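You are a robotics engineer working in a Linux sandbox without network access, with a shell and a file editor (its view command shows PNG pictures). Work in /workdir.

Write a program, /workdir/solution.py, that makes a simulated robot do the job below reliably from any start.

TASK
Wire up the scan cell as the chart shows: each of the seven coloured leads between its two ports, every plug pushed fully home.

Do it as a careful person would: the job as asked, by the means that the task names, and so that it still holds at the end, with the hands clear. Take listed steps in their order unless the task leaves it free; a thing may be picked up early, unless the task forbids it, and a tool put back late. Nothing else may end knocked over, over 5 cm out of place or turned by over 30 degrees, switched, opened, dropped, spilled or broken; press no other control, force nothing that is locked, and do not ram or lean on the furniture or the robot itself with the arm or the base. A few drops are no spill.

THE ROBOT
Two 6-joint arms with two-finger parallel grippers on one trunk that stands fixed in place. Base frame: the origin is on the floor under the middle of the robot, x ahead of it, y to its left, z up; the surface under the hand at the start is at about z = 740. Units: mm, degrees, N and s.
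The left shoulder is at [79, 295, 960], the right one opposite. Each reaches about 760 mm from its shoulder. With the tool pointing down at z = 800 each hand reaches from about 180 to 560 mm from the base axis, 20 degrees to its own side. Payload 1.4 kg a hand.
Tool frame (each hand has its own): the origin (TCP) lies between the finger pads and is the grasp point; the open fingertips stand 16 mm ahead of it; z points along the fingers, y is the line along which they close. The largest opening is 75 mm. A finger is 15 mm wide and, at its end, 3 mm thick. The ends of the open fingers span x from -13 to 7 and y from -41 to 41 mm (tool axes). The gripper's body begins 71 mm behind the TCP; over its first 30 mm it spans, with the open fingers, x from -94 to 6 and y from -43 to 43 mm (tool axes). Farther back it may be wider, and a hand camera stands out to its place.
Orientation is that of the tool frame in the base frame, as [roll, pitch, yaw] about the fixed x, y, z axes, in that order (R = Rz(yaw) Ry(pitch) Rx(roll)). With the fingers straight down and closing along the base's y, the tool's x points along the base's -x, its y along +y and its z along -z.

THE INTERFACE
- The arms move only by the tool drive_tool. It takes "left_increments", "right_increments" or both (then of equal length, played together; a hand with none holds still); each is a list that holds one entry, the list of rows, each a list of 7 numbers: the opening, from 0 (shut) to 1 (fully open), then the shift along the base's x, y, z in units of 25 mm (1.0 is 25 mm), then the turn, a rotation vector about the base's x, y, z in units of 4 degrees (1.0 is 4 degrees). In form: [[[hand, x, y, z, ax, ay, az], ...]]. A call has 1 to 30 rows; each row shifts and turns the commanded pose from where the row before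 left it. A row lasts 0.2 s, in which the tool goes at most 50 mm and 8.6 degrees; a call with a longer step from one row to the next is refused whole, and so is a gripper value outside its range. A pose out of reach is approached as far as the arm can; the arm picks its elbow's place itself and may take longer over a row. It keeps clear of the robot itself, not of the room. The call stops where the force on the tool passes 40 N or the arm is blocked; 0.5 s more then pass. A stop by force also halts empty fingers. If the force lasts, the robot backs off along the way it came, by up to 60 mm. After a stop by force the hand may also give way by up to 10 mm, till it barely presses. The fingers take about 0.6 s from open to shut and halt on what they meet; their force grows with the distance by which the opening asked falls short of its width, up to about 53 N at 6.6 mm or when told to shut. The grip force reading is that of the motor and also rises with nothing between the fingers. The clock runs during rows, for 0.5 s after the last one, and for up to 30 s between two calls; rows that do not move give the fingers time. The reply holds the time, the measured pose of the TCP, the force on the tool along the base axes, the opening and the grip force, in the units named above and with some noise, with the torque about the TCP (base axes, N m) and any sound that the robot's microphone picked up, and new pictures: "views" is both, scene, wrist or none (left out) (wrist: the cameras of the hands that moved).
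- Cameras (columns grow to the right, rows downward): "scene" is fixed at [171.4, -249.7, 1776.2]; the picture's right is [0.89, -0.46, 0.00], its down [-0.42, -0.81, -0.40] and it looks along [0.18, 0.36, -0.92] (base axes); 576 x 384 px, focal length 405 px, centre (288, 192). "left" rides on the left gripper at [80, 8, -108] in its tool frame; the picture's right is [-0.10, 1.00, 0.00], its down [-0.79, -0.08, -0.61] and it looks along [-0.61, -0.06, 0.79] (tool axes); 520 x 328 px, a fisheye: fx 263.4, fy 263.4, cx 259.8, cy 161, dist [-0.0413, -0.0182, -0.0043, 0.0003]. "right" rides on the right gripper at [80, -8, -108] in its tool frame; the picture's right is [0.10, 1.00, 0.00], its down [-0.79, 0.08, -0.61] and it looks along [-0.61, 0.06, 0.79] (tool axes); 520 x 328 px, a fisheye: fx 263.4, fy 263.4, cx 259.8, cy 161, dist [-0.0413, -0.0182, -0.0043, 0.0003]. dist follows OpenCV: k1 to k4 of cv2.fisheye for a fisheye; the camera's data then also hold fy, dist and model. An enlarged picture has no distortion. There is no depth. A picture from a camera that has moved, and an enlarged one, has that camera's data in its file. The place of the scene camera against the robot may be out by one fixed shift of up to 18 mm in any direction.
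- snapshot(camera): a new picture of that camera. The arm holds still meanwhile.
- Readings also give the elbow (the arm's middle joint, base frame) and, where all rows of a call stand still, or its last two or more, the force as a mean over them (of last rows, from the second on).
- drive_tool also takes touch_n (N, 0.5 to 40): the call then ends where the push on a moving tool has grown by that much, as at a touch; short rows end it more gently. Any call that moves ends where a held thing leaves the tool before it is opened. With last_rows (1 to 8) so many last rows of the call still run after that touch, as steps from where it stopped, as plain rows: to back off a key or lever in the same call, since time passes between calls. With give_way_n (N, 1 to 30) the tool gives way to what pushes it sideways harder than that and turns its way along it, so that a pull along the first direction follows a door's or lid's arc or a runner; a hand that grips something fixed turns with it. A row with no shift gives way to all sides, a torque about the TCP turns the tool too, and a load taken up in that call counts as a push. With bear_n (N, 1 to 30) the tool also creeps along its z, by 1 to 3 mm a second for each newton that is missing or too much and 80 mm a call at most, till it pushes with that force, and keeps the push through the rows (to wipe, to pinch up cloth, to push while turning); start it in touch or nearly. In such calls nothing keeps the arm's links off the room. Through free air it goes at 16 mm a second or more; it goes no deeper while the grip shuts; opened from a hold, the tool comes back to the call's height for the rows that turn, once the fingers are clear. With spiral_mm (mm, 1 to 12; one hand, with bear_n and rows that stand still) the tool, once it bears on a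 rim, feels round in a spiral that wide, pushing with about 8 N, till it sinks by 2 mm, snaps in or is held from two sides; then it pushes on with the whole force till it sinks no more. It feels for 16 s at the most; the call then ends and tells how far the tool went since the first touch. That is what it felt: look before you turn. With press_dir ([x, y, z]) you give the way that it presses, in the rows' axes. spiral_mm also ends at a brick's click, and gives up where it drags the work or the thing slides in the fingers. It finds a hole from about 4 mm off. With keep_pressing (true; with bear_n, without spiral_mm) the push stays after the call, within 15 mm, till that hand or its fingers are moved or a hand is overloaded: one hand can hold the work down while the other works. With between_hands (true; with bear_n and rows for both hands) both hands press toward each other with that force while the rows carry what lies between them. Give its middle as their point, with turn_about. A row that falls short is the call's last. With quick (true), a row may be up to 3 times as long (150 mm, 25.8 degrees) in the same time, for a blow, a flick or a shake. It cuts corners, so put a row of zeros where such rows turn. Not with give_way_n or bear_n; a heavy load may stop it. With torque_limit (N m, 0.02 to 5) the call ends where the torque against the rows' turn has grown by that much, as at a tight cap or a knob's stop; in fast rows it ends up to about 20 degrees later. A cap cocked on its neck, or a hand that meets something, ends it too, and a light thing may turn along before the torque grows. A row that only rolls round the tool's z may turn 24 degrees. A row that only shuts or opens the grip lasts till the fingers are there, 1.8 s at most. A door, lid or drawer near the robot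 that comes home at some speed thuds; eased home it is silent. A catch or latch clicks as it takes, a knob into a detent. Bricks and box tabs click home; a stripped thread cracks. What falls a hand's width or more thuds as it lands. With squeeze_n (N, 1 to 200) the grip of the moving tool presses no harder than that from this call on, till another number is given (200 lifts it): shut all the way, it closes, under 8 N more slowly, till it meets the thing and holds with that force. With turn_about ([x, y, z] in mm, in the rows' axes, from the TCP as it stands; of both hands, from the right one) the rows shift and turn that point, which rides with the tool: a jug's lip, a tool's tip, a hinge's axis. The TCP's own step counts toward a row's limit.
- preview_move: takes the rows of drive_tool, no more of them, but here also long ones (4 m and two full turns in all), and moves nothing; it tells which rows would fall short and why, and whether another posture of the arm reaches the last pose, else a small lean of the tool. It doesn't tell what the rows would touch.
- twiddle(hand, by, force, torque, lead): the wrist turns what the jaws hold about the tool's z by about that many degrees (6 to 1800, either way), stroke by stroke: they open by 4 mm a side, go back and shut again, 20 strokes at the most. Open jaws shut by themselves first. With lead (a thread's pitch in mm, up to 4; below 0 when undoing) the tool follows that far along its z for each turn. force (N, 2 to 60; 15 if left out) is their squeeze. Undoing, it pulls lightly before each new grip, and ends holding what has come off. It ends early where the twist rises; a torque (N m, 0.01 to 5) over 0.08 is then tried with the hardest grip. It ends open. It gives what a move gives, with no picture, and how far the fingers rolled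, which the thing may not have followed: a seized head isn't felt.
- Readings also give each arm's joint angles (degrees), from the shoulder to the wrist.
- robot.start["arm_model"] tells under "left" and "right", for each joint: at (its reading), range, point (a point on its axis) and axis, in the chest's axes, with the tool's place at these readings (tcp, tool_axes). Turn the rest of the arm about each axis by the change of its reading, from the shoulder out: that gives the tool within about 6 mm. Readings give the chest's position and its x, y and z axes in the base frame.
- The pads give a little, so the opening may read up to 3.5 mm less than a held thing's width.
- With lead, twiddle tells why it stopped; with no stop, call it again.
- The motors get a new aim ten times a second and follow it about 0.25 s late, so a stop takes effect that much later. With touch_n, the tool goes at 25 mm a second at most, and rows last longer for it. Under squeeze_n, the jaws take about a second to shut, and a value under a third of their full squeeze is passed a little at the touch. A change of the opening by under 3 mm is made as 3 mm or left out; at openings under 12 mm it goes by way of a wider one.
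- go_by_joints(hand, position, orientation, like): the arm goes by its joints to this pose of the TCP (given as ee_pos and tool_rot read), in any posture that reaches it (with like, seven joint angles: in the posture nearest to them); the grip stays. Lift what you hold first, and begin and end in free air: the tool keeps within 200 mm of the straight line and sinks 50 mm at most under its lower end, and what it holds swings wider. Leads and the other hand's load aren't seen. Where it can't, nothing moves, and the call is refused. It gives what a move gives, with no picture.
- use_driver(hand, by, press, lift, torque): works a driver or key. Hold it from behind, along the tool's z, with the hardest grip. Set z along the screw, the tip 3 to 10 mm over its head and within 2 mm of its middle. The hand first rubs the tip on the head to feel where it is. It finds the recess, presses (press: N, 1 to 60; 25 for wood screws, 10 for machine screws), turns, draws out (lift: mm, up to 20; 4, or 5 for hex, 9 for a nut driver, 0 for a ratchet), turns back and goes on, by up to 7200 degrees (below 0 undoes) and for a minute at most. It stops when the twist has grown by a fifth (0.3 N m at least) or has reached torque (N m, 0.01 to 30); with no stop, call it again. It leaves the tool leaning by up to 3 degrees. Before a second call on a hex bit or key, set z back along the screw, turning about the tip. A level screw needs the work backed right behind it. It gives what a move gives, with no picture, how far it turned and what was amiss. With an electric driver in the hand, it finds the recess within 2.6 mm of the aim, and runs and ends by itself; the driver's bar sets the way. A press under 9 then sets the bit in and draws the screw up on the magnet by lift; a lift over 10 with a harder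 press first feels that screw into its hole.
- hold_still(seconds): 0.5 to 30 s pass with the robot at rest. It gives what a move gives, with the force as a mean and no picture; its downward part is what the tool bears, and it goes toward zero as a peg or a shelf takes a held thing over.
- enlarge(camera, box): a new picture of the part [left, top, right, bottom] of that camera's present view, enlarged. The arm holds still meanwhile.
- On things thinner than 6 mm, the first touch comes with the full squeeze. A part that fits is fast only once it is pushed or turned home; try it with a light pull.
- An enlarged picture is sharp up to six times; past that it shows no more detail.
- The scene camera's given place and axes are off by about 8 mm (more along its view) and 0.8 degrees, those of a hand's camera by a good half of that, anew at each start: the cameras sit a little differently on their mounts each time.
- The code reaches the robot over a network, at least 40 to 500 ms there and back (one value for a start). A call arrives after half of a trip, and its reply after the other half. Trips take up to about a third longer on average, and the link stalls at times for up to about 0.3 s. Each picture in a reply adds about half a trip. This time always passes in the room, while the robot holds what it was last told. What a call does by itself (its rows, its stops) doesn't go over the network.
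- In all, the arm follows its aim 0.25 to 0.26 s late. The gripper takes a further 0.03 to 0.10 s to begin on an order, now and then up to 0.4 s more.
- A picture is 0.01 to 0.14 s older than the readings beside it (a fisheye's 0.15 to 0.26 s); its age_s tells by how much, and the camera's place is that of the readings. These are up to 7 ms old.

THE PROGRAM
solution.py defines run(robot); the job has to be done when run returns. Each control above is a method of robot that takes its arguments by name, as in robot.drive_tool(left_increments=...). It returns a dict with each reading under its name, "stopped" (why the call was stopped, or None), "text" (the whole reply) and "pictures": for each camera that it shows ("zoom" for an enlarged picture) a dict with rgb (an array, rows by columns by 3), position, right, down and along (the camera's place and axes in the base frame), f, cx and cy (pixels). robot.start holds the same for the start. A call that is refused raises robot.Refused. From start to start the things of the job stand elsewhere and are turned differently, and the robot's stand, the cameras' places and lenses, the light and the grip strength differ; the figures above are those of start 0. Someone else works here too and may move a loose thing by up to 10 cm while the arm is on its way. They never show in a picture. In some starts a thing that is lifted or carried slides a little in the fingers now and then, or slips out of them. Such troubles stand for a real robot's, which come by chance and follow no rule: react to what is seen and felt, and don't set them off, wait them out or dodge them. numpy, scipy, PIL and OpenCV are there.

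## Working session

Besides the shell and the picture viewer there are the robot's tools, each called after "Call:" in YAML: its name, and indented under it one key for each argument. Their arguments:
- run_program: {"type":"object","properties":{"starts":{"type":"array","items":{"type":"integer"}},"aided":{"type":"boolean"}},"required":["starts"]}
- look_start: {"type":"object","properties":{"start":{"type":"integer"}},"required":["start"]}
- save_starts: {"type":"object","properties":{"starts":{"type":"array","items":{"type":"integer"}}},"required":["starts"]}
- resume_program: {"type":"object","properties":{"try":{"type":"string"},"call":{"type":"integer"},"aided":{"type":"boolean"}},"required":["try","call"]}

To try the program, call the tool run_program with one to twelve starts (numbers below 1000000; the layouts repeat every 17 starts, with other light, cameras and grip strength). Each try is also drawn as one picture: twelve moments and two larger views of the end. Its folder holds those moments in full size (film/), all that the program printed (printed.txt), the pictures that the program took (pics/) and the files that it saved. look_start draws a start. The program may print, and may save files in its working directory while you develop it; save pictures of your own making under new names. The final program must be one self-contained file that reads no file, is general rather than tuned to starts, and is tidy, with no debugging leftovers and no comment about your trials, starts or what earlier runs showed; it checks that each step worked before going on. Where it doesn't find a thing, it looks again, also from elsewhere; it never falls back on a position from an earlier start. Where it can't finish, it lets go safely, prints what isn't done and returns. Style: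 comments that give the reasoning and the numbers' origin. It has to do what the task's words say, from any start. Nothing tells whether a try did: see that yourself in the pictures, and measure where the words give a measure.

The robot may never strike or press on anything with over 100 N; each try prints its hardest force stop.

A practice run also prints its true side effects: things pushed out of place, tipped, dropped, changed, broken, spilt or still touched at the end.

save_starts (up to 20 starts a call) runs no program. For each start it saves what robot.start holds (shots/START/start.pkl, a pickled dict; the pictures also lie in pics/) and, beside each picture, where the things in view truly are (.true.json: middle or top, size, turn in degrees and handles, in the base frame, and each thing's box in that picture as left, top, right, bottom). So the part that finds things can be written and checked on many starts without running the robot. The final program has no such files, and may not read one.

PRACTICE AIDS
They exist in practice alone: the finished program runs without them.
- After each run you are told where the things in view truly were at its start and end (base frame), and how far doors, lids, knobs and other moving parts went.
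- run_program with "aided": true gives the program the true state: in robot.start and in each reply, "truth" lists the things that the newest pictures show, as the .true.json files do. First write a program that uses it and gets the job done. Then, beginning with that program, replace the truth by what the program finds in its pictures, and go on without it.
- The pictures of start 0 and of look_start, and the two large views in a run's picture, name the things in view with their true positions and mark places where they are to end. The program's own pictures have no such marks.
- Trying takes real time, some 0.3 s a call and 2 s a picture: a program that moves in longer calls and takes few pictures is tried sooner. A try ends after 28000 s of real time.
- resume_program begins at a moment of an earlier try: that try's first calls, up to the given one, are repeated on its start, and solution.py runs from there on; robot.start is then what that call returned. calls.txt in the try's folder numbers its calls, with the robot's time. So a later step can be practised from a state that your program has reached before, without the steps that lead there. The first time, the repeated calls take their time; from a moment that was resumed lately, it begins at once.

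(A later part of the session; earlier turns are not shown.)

```bash
cd /workdir; cat src/10_head.py src/45_table.py src/48_plan.py
```

```text
"""Wire up the scan cell: seven coloured leads, fourteen plugs.

The arms' readings are degrees off, while a port leaves about 1.5 mm of play.
So everything is measured with the hand cameras, by fitting the known shapes
of the devices, the plugs and the fingers to the edges in a picture.

Places are given in the cell frame: origin on the table under the middle of
the controller's front, x into the devices, y to the left, z up. A plug's
frame lies in the middle of its body, with x toward its nose. Poses are 4 x 4
matrices; units are mm, degrees and N.
"""
from collections import Counter
from copy import copy
from functools import lru_cache
from itertools import combinations, permutations, product
from typing import NamedTuple

import cv2
import numpy as np
from scipy import fft
from scipy.linalg import block_diag
from scipy.spatial.transform import Rotation


# ---------------------------------------------------------------- the parts
# Sizes were measured by fitting these shapes to close-ups from many sides.

class Device(NamedTuple):
    y: float             # middle of its front, along the row
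    width: float
    pitch: float         # between its ports
    name_height: float   # of the letters on its top
    light: bool          # grey with black print, not dark with white print
    ports: tuple         # from left to right, as labelled


DEVICES = {
    "LINE SENSOR": Device(310, 94.5, 42, 8.64, False, ("DATA", "SYNC")),
    "LIGHT GATE": Device(195, 59.3, 0, 6.21, False, ("OUT",)),
    "SCAN CONTROLLER": Device(0, 254.8, 40, 8.02, True,
                              ("DATA", "SYNC", "GATE", "LAMP", "STAGE", "POWER")),
    "SIGNAL LAMP": Device(-190, 59.3, 0, 5.38, False, ("IN",)),
    "ROTARY STAGE": Device(-295, 94.5, 42, 7.58, False, ("USB", "POWER")),
    "POWER SUPPLY": Device(-415, 94.5, 42, 7.31, True, ("A", "B")),
}
DEVICE_HEIGHT, DEVICE_DEPTH, DEVICE_ROUNDING = 55.7, 74, 2.2
PORT_HEIGHT = 31.5
PORT_Y = {(name, label): d.y + d.pitch * ((len(d.ports) - 1) / 2 - i)
          for name, d in DEVICES.items() for i, label in enumerate(d.ports)}


class Connector(NamedTuple):
    nose: float          # length of the plug's metal part
    rim: tuple           # outer width and height of the port's bright rim
    keyed: bool          # flat, so that it fits in one attitude only


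RJ45 = Connector(13, (14.7, 10.8), True)
USB = Connector(9, (14.9, 7.4), True)
JACK = Connector(14, (6.1, 6.1), False)
BARREL = Connector(10, (8.15, 8.15), False)


class Lead(NamedTuple):
    hue: float           # as an angle from red; black has none
    saturation: float    # the least that it shows, in deep shade or a blurred picture
    connector: Connector
    ports: tuple


# The rows of the chart "SCAN CELL WIRING".
LEADS = {
    "blue": Lead(220, 0.22, RJ45, (("SCAN CONTROLLER", "DATA"), ("LINE SENSOR", "DATA"))),
    "yellow": Lead(50, 0.3, JACK, (("SCAN CONTROLLER", "SYNC"), ("LINE SENSOR", "SYNC"))),
    "green": Lead(128, 0.16, JACK, (("SCAN CONTROLLER", "GATE"), ("LIGHT GATE", "OUT"))),
    "orange": Lead(20, 0.28, JACK, (("SCAN CONTROLLER", "LAMP"), ("SIGNAL LAMP", "IN"))),
    "purple": Lead(270, 0.14, USB, (("SCAN CONTROLLER", "STAGE"), ("ROTARY STAGE", "USB"))),
    "red": Lead(1, 0.28, BARREL, (("SCAN CONTROLLER", "POWER"), ("POWER SUPPLY", "A"))),
    "black": Lead(None, 0, BARREL, (("ROTARY STAGE", "POWER"), ("POWER SUPPLY", "B"))),
}
PORT_COLOUR = {port: colour for colour, lead in LEADS.items() for port in lead.ports}

BODY = np.array([15, 8, 6.5])   # half the length, width and height of any plug's body
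BOOT = 11                       # length of the cone between body and cable
FULL_OPENING = 75
TIP = np.array([5.5, 0, 16])    # tool frame: the fingertips' corner nearest the camera


# ----------------------------------------------------------------- geometry

inv = np.linalg.inv
norm = np.linalg.norm


def pose(rotation, place):
    result = np.eye(4)
    result[:3, :3], result[:3, 3] = rotation, place
    return result


def shift(x=0.0, y=0.0, z=0.0):
    return pose(np.eye(3), (x, y, z))


def turn(x=0.0, y=0.0, z=0.0):
    """The turn by a rotation vector."""
    return pose(cv2.Rodrigues(np.radians(np.array([x, y, z], float)))[0], (0, 0, 0))


def twist(six):
    """The pose with this shift (first three) and rotation vector (last three)."""
    return shift(*six[:3]) @ turn(*six[3:])


def untwist(T):
    return np.r_[T[:3, 3], Rotation.from_matrix(T[:3, :3]).as_rotvec(degrees=True)]


def between(a, b):
    """The shift and the rotation vector, along fixed axes, from pose a to pose b."""
    return np.r_[(b - a)[:3, 3], untwist(b @ inv(a))[3:]]


def moved(T, way):
    """The inverse of between: the pose that lies this way from T."""
    return pose((turn(*way[3:]) @ T)[:3, :3], T[:3, 3] + way[:3])


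def hinge(point, axis, angle):
    rotation = cv2.Rodrigues(axis * np.radians(angle))[0]
    return pose(rotation, point - rotation @ point)


def apply(T, points):
    return np.asarray(points, float) @ T[:3, :3].T + T[:3, 3]


def unit(v):
    return v / np.maximum(norm(v, axis=-1, keepdims=True), 1e-9)


def heading(T):
    return np.degrees(np.arctan2(T[1, 0], T[0, 0]))


def flat(T):
    """The frame on the table under T, with its heading."""
    return shift(*T[:2, 3]) @ turn(z=heading(T))


def roll(T):
    """How far T is turned about its x from lying flat, either way up."""
    return (np.degrees(np.arctan2(T[2, 1], T[2, 2])) + 90) % 180 - 90


def hand_pose(tip, yaw, lean):
    """The tool with its fingertips at tip, pointing down and, by lean, ahead."""
    return shift(*tip) @ turn(z=yaw) @ turn(y=180 - lean) @ shift(*-TIP)


def port_range(colour):
    """The y of a lead's right port and of its left one."""
    return sorted(PORT_Y[port] for port in LEADS[colour].ports)


def port_side(port):
    """1 for the left one of a lead's ports, and -1 for the right one."""
    return np.sign(PORT_Y[port] - np.mean(port_range(PORT_COLOUR[port])))


def home_pose(port):
    """Where a plug is when its body meets the device's front."""
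    return shift(-BODY[0], PORT_Y[port], PORT_HEIGHT)



# ---------------------------------------------------------------- the table

class Table:
    """What is known of the leads."""

    def __init__(self):
        self.seated = set()   # ports whose plug is home
        self.loose = []       # the other plugs as last seen, except the one in work
        self.views = []       # pictures since anything was last moved

    def open_ports(self, colour):
        return [port for port in LEADS[colour].ports if port not in self.seated]

    def wired(self):
        return {colour for colour in LEADS if not self.open_ports(colour)}

    def plugs(self, colour):
        return [plug for plug in self.loose if plug.colour == colour]

    def missing(self, colour):
        return len(self.open_ports(colour)) - len(self.plugs(colour))

    def others(self, plug):
        return [other for other in self.loose if other is not plug]

    def other_end(self, plug):
        """Where a plug's cable enters its other plug, if that is known."""
        ends = [*(home_pose(port) for port in self.seated if PORT_COLOUR[port] == plug.colour),
                *(other.pose for other in self.others(plug) if other.colour == plug.colour),
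                plug.pose]
        return apply(ends[0], (-BODY[0] - BOOT, 0, 0))

    def side(self, plug):
        """1 if a plug is the left one of its lead, and -1 if it is the right one."""
        return -1 if apply(inv(flat(plug.pose)), self.other_end(plug))[1] > 0 else 1

    def sight(self, arm, view, *plugs):
        """Take a bearing on the devices, past the plugs that stand in front of them."""
        found = arm.sight_row(view.without([*map(home_pose, self.seated), *plugs]))
        view.camera = arm.camera()
        return found

    def survey(self, arms):
        """Look at the whole table from both sides."""
        for arm in arms:
            for inner, outer in ((-190, 30), (-30, 150)):
                left, right = sorted((260 + inner * arm.sign, 260 + outer * arm.sign))
                view = arm.look((left, 0, right, 180))
                self.sight(arm, view)
                self.views.append(view)
        self.seated = {port for port in self.seated
                       if shows(self.views, PORT_COLOUR[port], home_pose(port)) > 0.4}
        self.loose = [plug for colour in LEADS for plug in self.find_loose(colour)]

    def in_port(self, port):
        """The plug that hangs in a port, however deep. Its score is low if there is none."""
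        return fit_plug(self.views, PORT_COLOUR[port],
                        [home_pose(port) @ shift(-out) @ turn(x=angle)
                         for out in (0, 5, 10) for angle in (0, 40, 90, -40)], variances(4, 1, 1, 15, 5, 5))

    def find_loose(self, colour):
        """The plugs of a colour that are not home."""
        plugs = [self.in_port(port) for port in self.open_ports(colour)
                 if shows(self.views, colour, home_pose(port)) > 0.4]
        plugs = [plug for plug in plugs if plug.score > 0.6]
        for _ in self.open_ports(colour)[len(plugs):]:
            plug = find_plug(self.views_without(colour, plugs), colour)
            if plug.score > 0.33:
                plugs.append(plug)
        return plugs

    def views_without(self, colour, plugs):
        """The views, with those of the seated and these plugs hidden that have the colour."""
        poses = [*(home_pose(port) for port in LEADS[colour].ports if port in self.seated),
                 *(plug.pose for plug in plugs if plug.colour == colour)]
        return [view.without(poses) for view in self.views]

    def foreign(self, own, points):
        """From 0 to 1, whether any lead but one is at each point."""
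        return np.max([occupied(self.views, colour, points) for colour in LEADS if colour != own], 0)

    def across(self, plug, start=-45, end=32):
        """The other leads that lie across a plug's axis between these places on it."""
        # The metal nose is as dark as the black lead, so look beside it.
        views = [view.without([plug.pose], NOSE_HULL) for view in self.views]
        points = grid(range(start, end, 2), range(-6, 7, 3), range(4, 34, 3))
        points[points[:, 0] > BODY[0], 1] *= 2
        points = apply(flat(plug.pose), points)[None]
        return {colour for colour in LEADS
                if colour != plug.colour and occupied(views, colour, points).sum() > 2}

    def crossings(self, plug):
        """The other leads that a plug's lead meets, and where."""
        plane = grid(range(-340, -45), plug.pose[1, 3] + np.arange(-400, 400), 4).reshape(295, 800, 3)
        # Shadows may look like the black lead: keep to where its length lets a lead lie.
        possible = sum(norm(plane - end, axis=2) for end in (plug.pose[:3, 3], self.other_end(plug))) < 470
        masks = {colour: np.array([strands(view.cover(colour, plane) > 0.7) for view in self.views])
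                 for colour in LEADS}
        own = masks.pop(plug.colour) & possible
        return {colour: plane[(own & mask).any(0)].mean(0) for colour, mask in masks.items()
                if (own & mask).any()}

    def rivals(self, colour):
        """The leads from which one has to be freed before it is wired. If two loops hang in
        each other and their ports lie far apart, neither is long enough. A loose one that
        is near can be dragged along, and be freed when its own turn comes."""
        low, high = port_range(colour)
        near = {plug.colour for plug in self.loose if abs(plug.pose[1, 3] - (low + high) / 2) < 290}
        return {other for other in LEADS if other not in near
                and (port_range(other)[0] > high + 50 or port_range(other)[1] < low - 50)}

    def clearance(self, points):
        """The least distance from these points to the devices and the plugs in them."""
        # Fins, posts and the lamp's tower stand on the rear of the housings, up to 135 mm.
        gaps = [box_distance(points, (0, -470, 0), (100, 365, DEVICE_HEIGHT)),
                box_distance(points, (30, -470, 0), (100, 365, 135))]
        return min(*gaps, plug_distance(points, map(home_pose, self.seated)))


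def strands(mask):
    """A mask with a pixel to the mm, without specks and fringes, and widened by 3 mm."""
    mask = cv2.morphologyEx(np.uint8(mask), cv2.MORPH_OPEN, np.ones((2, 2)))
    _, parts, sizes, _ = cv2.connectedComponentsWithStats(mask)
    return cv2.dilate(mask * (sizes[parts, cv2.CC_STAT_AREA] > 120), np.ones((7, 7))) > 0


def box_distance(points, low, high):
    """The least distance from any of the points to a box; below zero inside it."""
    out = np.maximum(low - points, points - high)
    return (norm(np.maximum(out, 0), axis=1) + np.minimum(out.max(1), 0)).min()


def plug_distance(points, poses):
    """The least distance from any of the points to plugs at these poses, up to 20 mm."""
    gaps = [20]
    for T in poses:
        local = apply(inv(T), points)
        if np.abs(local).max(1).min() < 45:
            gaps += [box_distance(local, -BODY, BODY), box_distance(local, (-26, -4, -3), (26, 4, 3))]
    return min(gaps)


# ----------------------------------------------------------------- planning

LEAN = 32    # the arms reach the ports only with the fingers leaning this far ahead
NOSE_UP = 1.5   # a plug jams in its port if it points down at all, and the push tips it down
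SPREAD = 46  # the opening that pushes a plug's neighbours out of the fingers' way
SLACK = 320  # farthest that a lead's ends may be apart: it is 430 mm long and bends at both


class Hold(NamedTuple):
    tool: np.ndarray   # where the fingers shut
    opening: float     # until then
    sidestep: float    # how far aside they first come down, to push off a cable that hangs above
    landing: float     # how far ahead they come down, to sweep a cable off
    entry: float       # their opening as they land; if narrower, they then push neighbours apart
    crowding: float    # from 10 on, a device or another plug is in their way
    clutter: float     # from 2 on, a cable is

    def trouble(self):
        return self.crowding + self.clutter


def grasp(plug, lean=LEAN, reverse=0):
    """The tool's pose for taking a plug: the fingertips 3.5 mm under its axis, and so far
    back on the body that the fingers stay 5 mm short of the device when it is home."""
    tip = apply(plug @ turn(z=reverse), (-7.5, 0, 0)) - (0, 0, 3.5)
    # Follow the plug's slope, as far as the camera stays clear of the table.
    lean = min(lean + np.degrees(np.arcsin((plug @ turn(z=reverse))[2, 0])), LEAN + 2)
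    return hand_pose((*tip[:2], max(tip[2], 3)), heading(plug) + reverse, lean)


def can_insert(arm, port):
    return arm.reaches(shift(2) @ grasp(home_pose(port), LEAN + NOSE_UP))


def can_take(arm, tool):
    return arm.reaches(tool, shift(z=65) @ tool)


def plugging_arms(arms, plug, port):
    """The arms that can take a plug from where it lies straight to its port."""
< truncated lines 359-419 >
...ndoes its twists. But a loose lead
    # that hangs in it may be carried off, and a keyed twin may land on its side.
    lifting = (16 if keyed else 4) + 25 * bool(met - table.wired())
    leaving = (100 * bool(met & table.rivals(colour)) + 18 * bool(met & table.wired())
               + 18 * any(abs(heading(plug.pose)) > 50 for plug in plugs))
    options = []
    for plug, (port, last) in product(plugs, (ports, ports[::-1])):
        far_end, (_, y, z) = table.other_end(plug), plug.pose[:3, 3]
        # Rather take one that is free, lies on top, is seen well and needs no second arm;
        # above all, clear a port.
        cost = (0.3 * min(body_hold(table, plug, LEAN, 0).trouble(), 30) + 5 * bool(table.across(plug))
                - 4 * ramp(z, 8, 14) + 8 * ramp(plug.score, 0.7, 0.4)
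                + 12 * (not plugging_arms(arms, plug, port)) - 80 * plug.hangs_in_port() + whim())
        # If the twins change sides, the cable twists and may roll one over.
        swapped = table.side(plug) != port_side(port)
        cost += (20 if keyed else 2) * swapped
        options.append((cost + lifting + 8 * swapped, plug, port, True))
        if len(plugs) == 2:
            # The loop is stiff. Unless the plug goes sideways, away from its twin, it drags
            # that along under the port; and so it does when the cable runs out.
            drag = (ramp((PORT_Y[port] - y) * port_side(port), 90, -30)
                    + ramp(norm(far_end - home_pose(port)[:3, 3]), 250, 420))
            # Once one end is in, the other springs about if it has to be laid down on its way.
            relay = not plugging_arms(arms, plugs[plug is plugs[0]], last)
            options.append((cost + leaving + 6 * drag + 24 * relay, plug, port, False))
    return min(options, key=lambda option: option[0])[1:]


def crowding(table, neighbours, tool, opening):
    """A cost for how near the hand comes to the devices and to loose plugs. It ends up to
    3 mm off its aim; loose plugs give way."""
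    points = apply(tool, hand_surface(opening))
    loose = plug_distance(points, [other.pose for other in neighbours])
    return 40 * ramp(table.clearance(points), 7, 0) ** 2 + 20 * ramp(loose, 4, -1) ** 2


def body_hold(table, plug, lean, reverse):
    """The best way of getting the fingers round a plug's body."""
    tool, neighbours = grasp(plug.pose, lean, reverse), table.others(plug)
    frame = shift(*apply(tool, TIP) - (0, 0, 3)) @ turn(z=heading(plug.pose) + reverse)
    points = grid(range(-52, 49, 2), range(-44, 45, 2), (2, 5, 8, 11, *range(15, 34, 3)))
    x, y, z = points.T
    points = apply(frame, points)[None]
    cables = np.maximum(table.foreign(plug.colour, points),
                        occupied(table.views, plug.colour, points) * (np.abs(y) > BODY[1] + 3))[0]

    def caught(ahead, aside, opening, heights):
        return 0.5 * cables[(np.abs(x - ahead - 3) < 12) & (np.abs(y - aside) < opening / 2 + 4)
                            & heights].sum()

    holds = []
    for opening, aside in ((32, 0), (26, 0), (22, 0), (28, 3), (28, -3)):
        # The fingertips have to pass over a cable that lies alongside.
        rise = 2.5 * (caught(-3, aside, opening, (abs(x) < 7) & (abs(y) > BODY[1]) & (z < 4)) > 1)
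        goal = shift(*aside * frame[:2, 1], rise) @ tool
        near = (crowding(table, neighbours, goal, opening) + rise
                + 30 / (opening / 2 - abs(aside) - BODY[1]) ** 2 + 0.2 * (32 - opening))
        for landing in (0, 8, -8, 16, -16, 24, -24, 32):
            path = crowding(table, neighbours, shift(*landing * frame[:2, 0]) @ goal, opening)
            holds.append(Hold(goal, opening, 0, landing, opening,
                              near + abs(landing) * (0.1 + 0.05 * path),
                              caught(landing, aside, opening, z > 6)))
        for sidestep in (-24, -16, 16, 24):
            path = crowding(table, neighbours, shift(*sidestep * frame[:2, 1], 15) @ goal, opening)
            holds.append(Hold(goal, opening, sidestep, 0, opening, near + path + 0.15 * abs(sidestep),
                              caught(0, aside + sidestep, opening, z > 19)
                              + caught(0, aside, opening, (z > 6) & (z < 19))))
    # Beside boot or nose there is room even where the body touches another one.
    nose = 20 if LEADS[plug.colour].connector.keyed else 14
    for landing, entry in zip((-24, 28), (nose, 14) if reverse else (14, nose)):
        path = crowding(table, neighbours, shift(*landing * frame[:2, 0]) @ tool, entry)
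        wide = crowding(table, [], shift(*landing * frame[:2, 0]) @ tool, SPREAD)
        holds.append(Hold(tool, 26, 0, landing, entry,
                          8 + path + max(wide, crowding(table, [], tool, 26)),
                          caught(landing, 0, entry - 4, (z > 0) & (np.abs(x - 7.5) > BODY[0] + 2))))
    return min(holds, key=Hold.trouble)


def trace(table, plug):
    """Frames along a plug's cable, every 5 mm from its boot on, with x toward the plug."""
    frame = (flat(plug.pose) @ shift(z=plug.pose[2, 3])
             @ turn(y=-np.degrees(np.arcsin(plug.pose[2, 0]))) @ shift(-BODY[0] - 7))
    bends = grid(0, range(-20, 21, 10), range(-30, 31, 3))
    ahead = grid(range(-20, -3, 4), (-1.5, 0, 1.5), 0)
    frames = []
    for _ in range(28):
        frames.append(frame)
        points = np.array([apply(frame @ turn(*bend), ahead) for bend in bends])
        # Where the pictures leave it open, a cable runs straight on and sinks to the table.
        scores = (occupied(table.views, plug.colour, points).mean(1)
                  - 0.1 * (norm(bends, axis=1) / 30) ** 2 - 0.02 * np.abs(points[:, 2, 2] - 2))
        frame = frame @ turn(*0.7 * bends[scores.argmax()]) @ shift(-5)
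    return frames


def cable_holds(table, plug):
    """Ways of taking a plug by its cable. The nearer to the plug, the better it follows."""
    opening = 14
    points = grid(range(-12, 13, 2), range(-10, 11, 2), range(0, 31, 3))
    own = (np.abs(points[:, 1]) < 5) & (points[:, 2] < 20)
    holds = []
    for i, frame in enumerate(trace(table, plug)[2:]):
        x, y, z = frame[:3, 3]
        near = apply(flat(frame) @ shift(z=max(z - 3, 2)), points)[None]
        cable = occupied(table.views, plug.colour, near)[0]
        caught = np.maximum(table.foreign(plug.colour, near)[0], cable * ~own).sum()
        unseen = 10 * ramp(cable[own & (points[:, 2] < 9)].sum(), 15, 5)
        for lean in (LEAN, 10, -10):
            tool = hand_pose((x, y, max(z - 5, 0.5) + 2 * (lean < 0)),
                             (heading(frame) + 90) % 180 - 90, lean)
            holds.append(Hold(tool, opening, 0, 0, opening,
                              crowding(table, table.others(plug), tool, opening),
                              0.5 * caught + unseen + 0.4 * i + 0.03 * abs(lean - 10)))
    return holds


def clutter(table, plug, poses):
    """How much of other leads would be round a plug at each of these poses."""
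    around = grid(range(-24, 17, 4), range(-20, 21, 4), (-4.5, 3.5, 9.5, 19.5))
    points = around @ poses[:, :3, :3].transpose(0, 2, 1) + poses[:, None, :3, 3]
    return table.foreign(plug.colour, points) @ np.where(around[:, 2] < 0, 0.4, 1.0)


def place_costs(table, plug, poses):
    """How bad it would be to leave a plug at each of these poses."""
    places, costs = poses[:, :3, 3], clutter(table, plug, poses)
    for other in table.others(plug):
        along, aside, _ = apply(inv(flat(other.pose)), places).T
        if other.colour == plug.colour:
            # Its twin follows lengthwise; and laid across that, it would spring back onto it.
            aside *= np.sign((inv(flat(other.pose)) @ plug.pose)[1, 3])
            costs += 30 * ramp(aside, 50, 25) * ramp(aside, -140, -80)
        else:
            costs += 30 * ramp(np.hypot(along / 2, aside), 45, 25)
    for port in PORT_Y:
        costs += (30 if port in table.seated else 2) * covering(port, places)
    # Keep off the devices, the robot's platform and the table's ends, 585 mm from its middle.
    costs += 0.5 * np.maximum(np.abs(places[:, :2] - (-135, -50)) - (60, 510), 0).sum(1)
    if len(table.open_ports(plug.colour)) == 1:   # far back or far off, the lead would be under strain
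        costs += (0.08 * np.maximum(-100 - places[:, 0], 0)
                  + 0.5 * np.maximum(norm(places - table.other_end(plug), axis=1) - SLACK + 20, 0))
    return costs


def staging_place(table, arms, arm, plug, held, port):
    """Where an arm is to lay a plug down, so that one that reaches the port can take it."""
    takers = [other for other in arms if can_insert(other, port)]
    poses = np.array([shift(*spot) for spot in
                      grid(range(-190, -69, 20), range(-480, 380, 10), BODY[2])])
    ys = poses[:, 1, 3]
    # The arms reach 170 mm past the robot's middle at most: skip the rest unchecked.
    poses = poses[(arm.sign * (arm.middle() - ys) < 170)
                  & np.any([other.sign * (arm.middle() - ys) < 130 for other in takers], 0)]
    costs = (place_costs(table, plug, poses) + 0.02 * np.abs(poses[:, 1, 3] - PORT_Y[port])
             + 0.08 * norm((poses - plug.pose)[:, :2, 3], axis=1))
    poses = poses[np.argsort(costs)]
    for place in poses[:80]:
        # Once let go, the cable may turn the plug and draw it back a little.
        if can_take(arm, place @ inv(held)) and any(
                can_take(other, grasp(place @ shift(10, -20 * other.sign) @ turn(z=25 * other.sign)))
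                for other in takers):
            return place
    # The wrist can't turn it all the way at once: turn it as far as it goes.
    for yaw in np.sign(heading(plug.pose)) * np.arange(20, abs(heading(plug.pose)) - 20, 20):
        for place in poses[:8] @ turn(z=yaw):
            if can_take(arm, place @ inv(held)):
                return place
    return None


def refuges(table, plug, earlier):
    """Places to lay a plug at, so that the leads that come earlier won't bury it, and their costs."""
    start = plug.pose[:3, 3]
    # It goes away from its twin and across no other lead, since either would tangle them.
    spots = grid(range(-170, -69, 20), start[1] + table.side(plug) * np.arange(0, 220, 10), BODY[2])
    ways = np.linspace(start, spots, 80, axis=1) - (0, 0, 3)
    # It swings about the bend of its lead, and springs back a little.
    bend = apply(flat(plug.pose), (-240, 0, 0))
    yaws = np.clip(np.degrees(np.arctan2(*(spots - bend).T[1::-1])), -25, 25)
    poses = np.array([shift(*spot) @ turn(z=yaw) for spot, yaw in zip(spots, yaws)])
    return poses, (place_costs(table, plug, poses) + 30 * table.foreign(plug.colour, ways).max(1)
                   + 0.03 * norm(spots - start, axis=1) + 0.1 * np.abs(norm(spots - bend, axis=1) - 240)
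                   + sum(weight * enclosing(colour, spots - (0, way * table.side(plug), 0))
                         for colour in earlier for way, weight in ((0, 30), (30, 6))))


def choose_shift(table, arms, order, colours):
    """A lead can be drawn out from under wired ones as long as one of its plugs is free. If
    the first in the order would put an end to that for one of these colours, give the arm,
    the plug to be laid aside and the place for it."""
    for colour in colours:
        plugs, earlier = table.plugs(colour), order[:order.index(colour)]
        buried = np.array([[enclosing(first, plug.pose[:3, 3]) > 0.5 for plug in plugs] for first in earlier])
        # Moved about under a wired lead, it could knot itself round that.
        if (len(plugs) < 2 or not buried[0].any() or not buried.any(0).all()
                or table.wired() & set(table.crossings(plugs[0]))):
            continue
        options = [(cost, plug, place) for plug in plugs
                   for place, cost in zip(*refuges(table, plug, earlier)) if cost < 18]
        for _, plug, place in sorted(options, key=lambda option: option[0]):
            arm = arms[int(place[1, 3] < arms[0].middle())]
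            if can_take(arm, grasp(plug.pose)) and can_take(arm, shift(15) @ grasp(place)):
                return arm, plug, place
    return None


def way_out(table, arm, plug, tool, whim):
    """The shift by which a hand that has a plug, or its cable, brings it into the open."""
    ways = grid(range(-120, 121, 15), range(-120, 121, 15), 0)
    ways = ways[np.abs(norm(ways, axis=1) - 85) < 50]
    poses = np.array([shift(*way[:2], BODY[2]) @ flat(plug.pose) for way in ways])
    # By more than a stub of its cable, a plug can only be pulled.
    stub = (apply(tool, TIP) - plug.pose[:3, 3]) * (1, 1, 0)
    costs = (place_costs(table, plug, poses) + 0.04 * np.abs(norm(ways, axis=1) - 60)
             + 60 * ramp(norm(stub), 40, 100) * (1 - unit(ways) @ unit(stub))
             + [whim() for _ in ways])
    for way in ways[np.argsort(costs)][:60]:
        end = shift(*way) @ tool
        if arm.reaches(end) and table.clearance(apply(end, hand_surface(16))) > 3:
            return way
    return None


def carry_path(start, goal, far_end):
    """Poses by which a plug goes from start to goal. For a long way it rises as high as the
    cable allows: that draws the loop out from among the other leads, instead of sweeping
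    them along. It comes down behind the goal, so that the cable trails backward."""
    way = between(start, goal)
    scale = ramp(abs(way[1]), 40, 160)
    path = []
    for part, back, up in ((0, 0.5, 0.85), (0.5, 0.5, 0.85), (0.9, 0.7, 0.6), (1, 0.9, 0)):
        x, y, _ = start[:3, 3] + part * way[:3]
        spare = np.sqrt(max(SLACK ** 2 - (y - far_end[1]) ** 2, 0))
        x += scale * min(0, max(far_end[0] + 26 - back * spare, -200) - x)
        spare = np.sqrt(max(spare ** 2 - (far_end[0] + 26 - x) ** 2, 0))
        turned = moved(start, way * min(1, part + 0.5))
        path.append(pose(turned[:3, :3], (x, y, max(65, scale * spare * up / 0.85))))
    return path + [goal]


def landing_place(table, plug, port):
    """Where a plug's twin is to be let down from the air, if the plug goes on to this port."""
    side = port_side(port)
    spots = grid(range(-205, -129, 15), PORT_Y[port] - side * np.arange(110, 261, 10), BODY[2])
    poses = np.array([shift(*spot) @ turn(z=-60 * side) for spot in spots])
    # It may end some centimetres off. Beyond the lead's ports it would lie on a rival.
    costs = (np.mean([clutter(table, plug, shift(*way) @ poses)
                      for way in grid((-20, 20), (-30, 0, 30), 0)], 0)
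             + 0.1 * np.abs(spots[:, 1] - np.clip(spots[:, 1], *port_range(plug.colour)))
             - 0.03 * spots[:, 0])
    return poses[np.argmin(costs)]


def aloft(arm, x, y, z):
    """The tool high above a place, or as near to that as the arm's own side allows. Only
    with the fingers level does it get so high."""
    y = arm.middle() + arm.sign * np.clip(arm.sign * (y - arm.middle()), -60, 430)
    return hand_pose((x, y, z), 0, np.interp(z, (100, 300, 450), (LEAN, 75, 92)))
```

```bash
cd /workdir; sed -n 38,130p src/48_plan.py
```

```text
def plugging_arms(arms, plug, port):
    """The arms that can take a plug from where it lies straight to its port."""
    return [arm for arm in arms if can_insert(arm, port) and can_take(arm, grasp(plug.pose))]


def covering(port, places):
    """From 0 to 1, how badly a plug in the port would be in the fingers' way at these places.
    Its cable runs straight back for 60 mm and then bends toward the lead's other port."""
    back = np.arange(0, 160, 5)
    cable = np.c_[-back, PORT_Y[port] - port_side(port) * np.maximum(back - 60, 0) ** 2 / 260]
    gaps = norm(places[..., None, :2] - cable, axis=-1) - np.where(back < 40, BODY[1], 2)
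    return np.max(ramp(gaps, 28, 18) * ramp(back, 190, 90), -1)


def enclosing(colour, places):
    """From 0 to 1, whether a wired lead would lie over or round plugs at these places. It
    forms a V of two halves that are 240 mm long with their plugs."""
    low, high = port_range(colour)
    half = (high - low) / 2
    tip = -np.sqrt(240 ** 2 - half ** 2)
    width = np.interp(places[..., 0], (tip - 30, tip, -80), (-35, 15, half))
    return ramp(np.abs(places[..., 1] - low - half) - width, 32, 8)


def burial(colour, plug):
    """A cost for wiring one lead while a plug of another still lies on the table."""
    place = plug.pose[:3, 3]
    # A plug with a long way to go pulls the harder at a cable that lies round it.
    way = max(abs(PORT_Y[port] - place[1]) for port in LEADS[plug.colour].ports)
    cost = (enclosing(colour, place) * (1 + 4 * ramp(way, 200, 420))
            + 2 * sum(covering(port, place) for port in LEADS[colour].ports))
    # A keyed plug should be disturbed least, as it must not roll over. Any other is
    # easily laid aside if it is near an end of the row.
    if LEADS[plug.colour].connector.keyed:
        return 2 * cost + 0.1
    return cost * np.interp(abs(place[1] + 50), (250, 300), (1, 0.3))


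def choose_order(table, failures):
    """The order of the leads that buries the fewest plugs."""
    colours = [colour for colour in LEADS if table.open_ports(colour) and table.missing(colour) < 2]
    pairs = {(first, later): sum(burial(first, plug) for plug in table.plugs(later))
             for first, later in permutations(colours, 2)}
    # Finish one lead at a time, so that they lie in layers and don't tangle. Put off
    # one that keeps failing, or whose plugs are hidden or lie under a loose lead.
    firsts = {colour: 40 * len(table.open_ports(colour)) + 8 * max(0, failures(colour) - 3)
              + 10 * table.missing(colour)
              + sum(2 for plug in table.plugs(colour) if table.across(plug) - table.wired())
              for colour in colours}
    return min(permutations(colours), key=lambda order: (
        sum(firsts[colour] for colour in order[:1])
        + sum(pairs[pair] for pair in combinations(order, 2))))


def choose_plug(table, arms, colour, whim):
    """The plug of a lead to take next, its port, and whether the whole lead is to be lifted
    by it on the way. whim() is a random cost."""
    plugs, ports = table.plugs(colour), table.open_ports(colour)
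    if len(ports) == 1:
        return plugs[0], ports[0], False
    keyed = LEADS[colour].connector.keyed
    met = set(table.crossings(plugs[0]))
    # Lifting draws a lead out from the wired ones and undoes its twists. But a loose lead
    # that hangs in it may be carried off, and a keyed twin may land on its side.
    lifting = (16 if keyed else 4) + 25 * bool(met - table.wired())
    leaving = (100 * bool(met & table.rivals(colour)) + 18 * bool(met & table.wired())
               + 18 * any(abs(heading(plug.pose)) > 50 for plug in plugs))
    options = []
    for plug, (port, last) in product(plugs, (ports, ports[::-1])):
        far_end, (_, y, z) = table.other_end(plug), plug.pose[:3, 3]
        # Rather take one that is free, lies on top, is seen well and needs no second arm;
        # above all, clear a port.
        cost = (0.3 * min(body_hold(table, plug, LEAN, 0).trouble(), 30) + 5 * bool(table.across(plug))
                - 4 * ramp(z, 8, 14) + 8 * ramp(plug.score, 0.7, 0.4)
                + 12 * (not plugging_arms(arms, plug, port)) - 80 * plug.hangs_in_port() + whim())
        # If the twins change sides, the cable twists and may roll one over.
        swapped = table.side(plug) != port_side(port)
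        cost += (20 if keyed else 2) * swapped
        options.append((cost + lifting + 8 * swapped, plug, port, True))
        if len(plugs) == 2:
            # The loop is stiff. Unless the plug goes sideways, away from its twin, it drags
            # that along under the port; and so it does when the cable runs out.
            drag = (ramp((PORT_Y[port] - y) * port_side(port), 90, -30)
                    + ramp(norm(far_end - home_pose(port)[:3, 3]), 250, 420))
            # Once one end is in, the other springs about if it has to be laid down on its way.
            relay = not plugging_arms(arms, plugs[plug is plugs[0]], last)
            options.append((cost + leaving + 6 * drag + 24 * relay, plug, port, False))
    return min(options, key=lambda option: option[0])[1:]


def crowding(table, neighbours, tool, opening):
```

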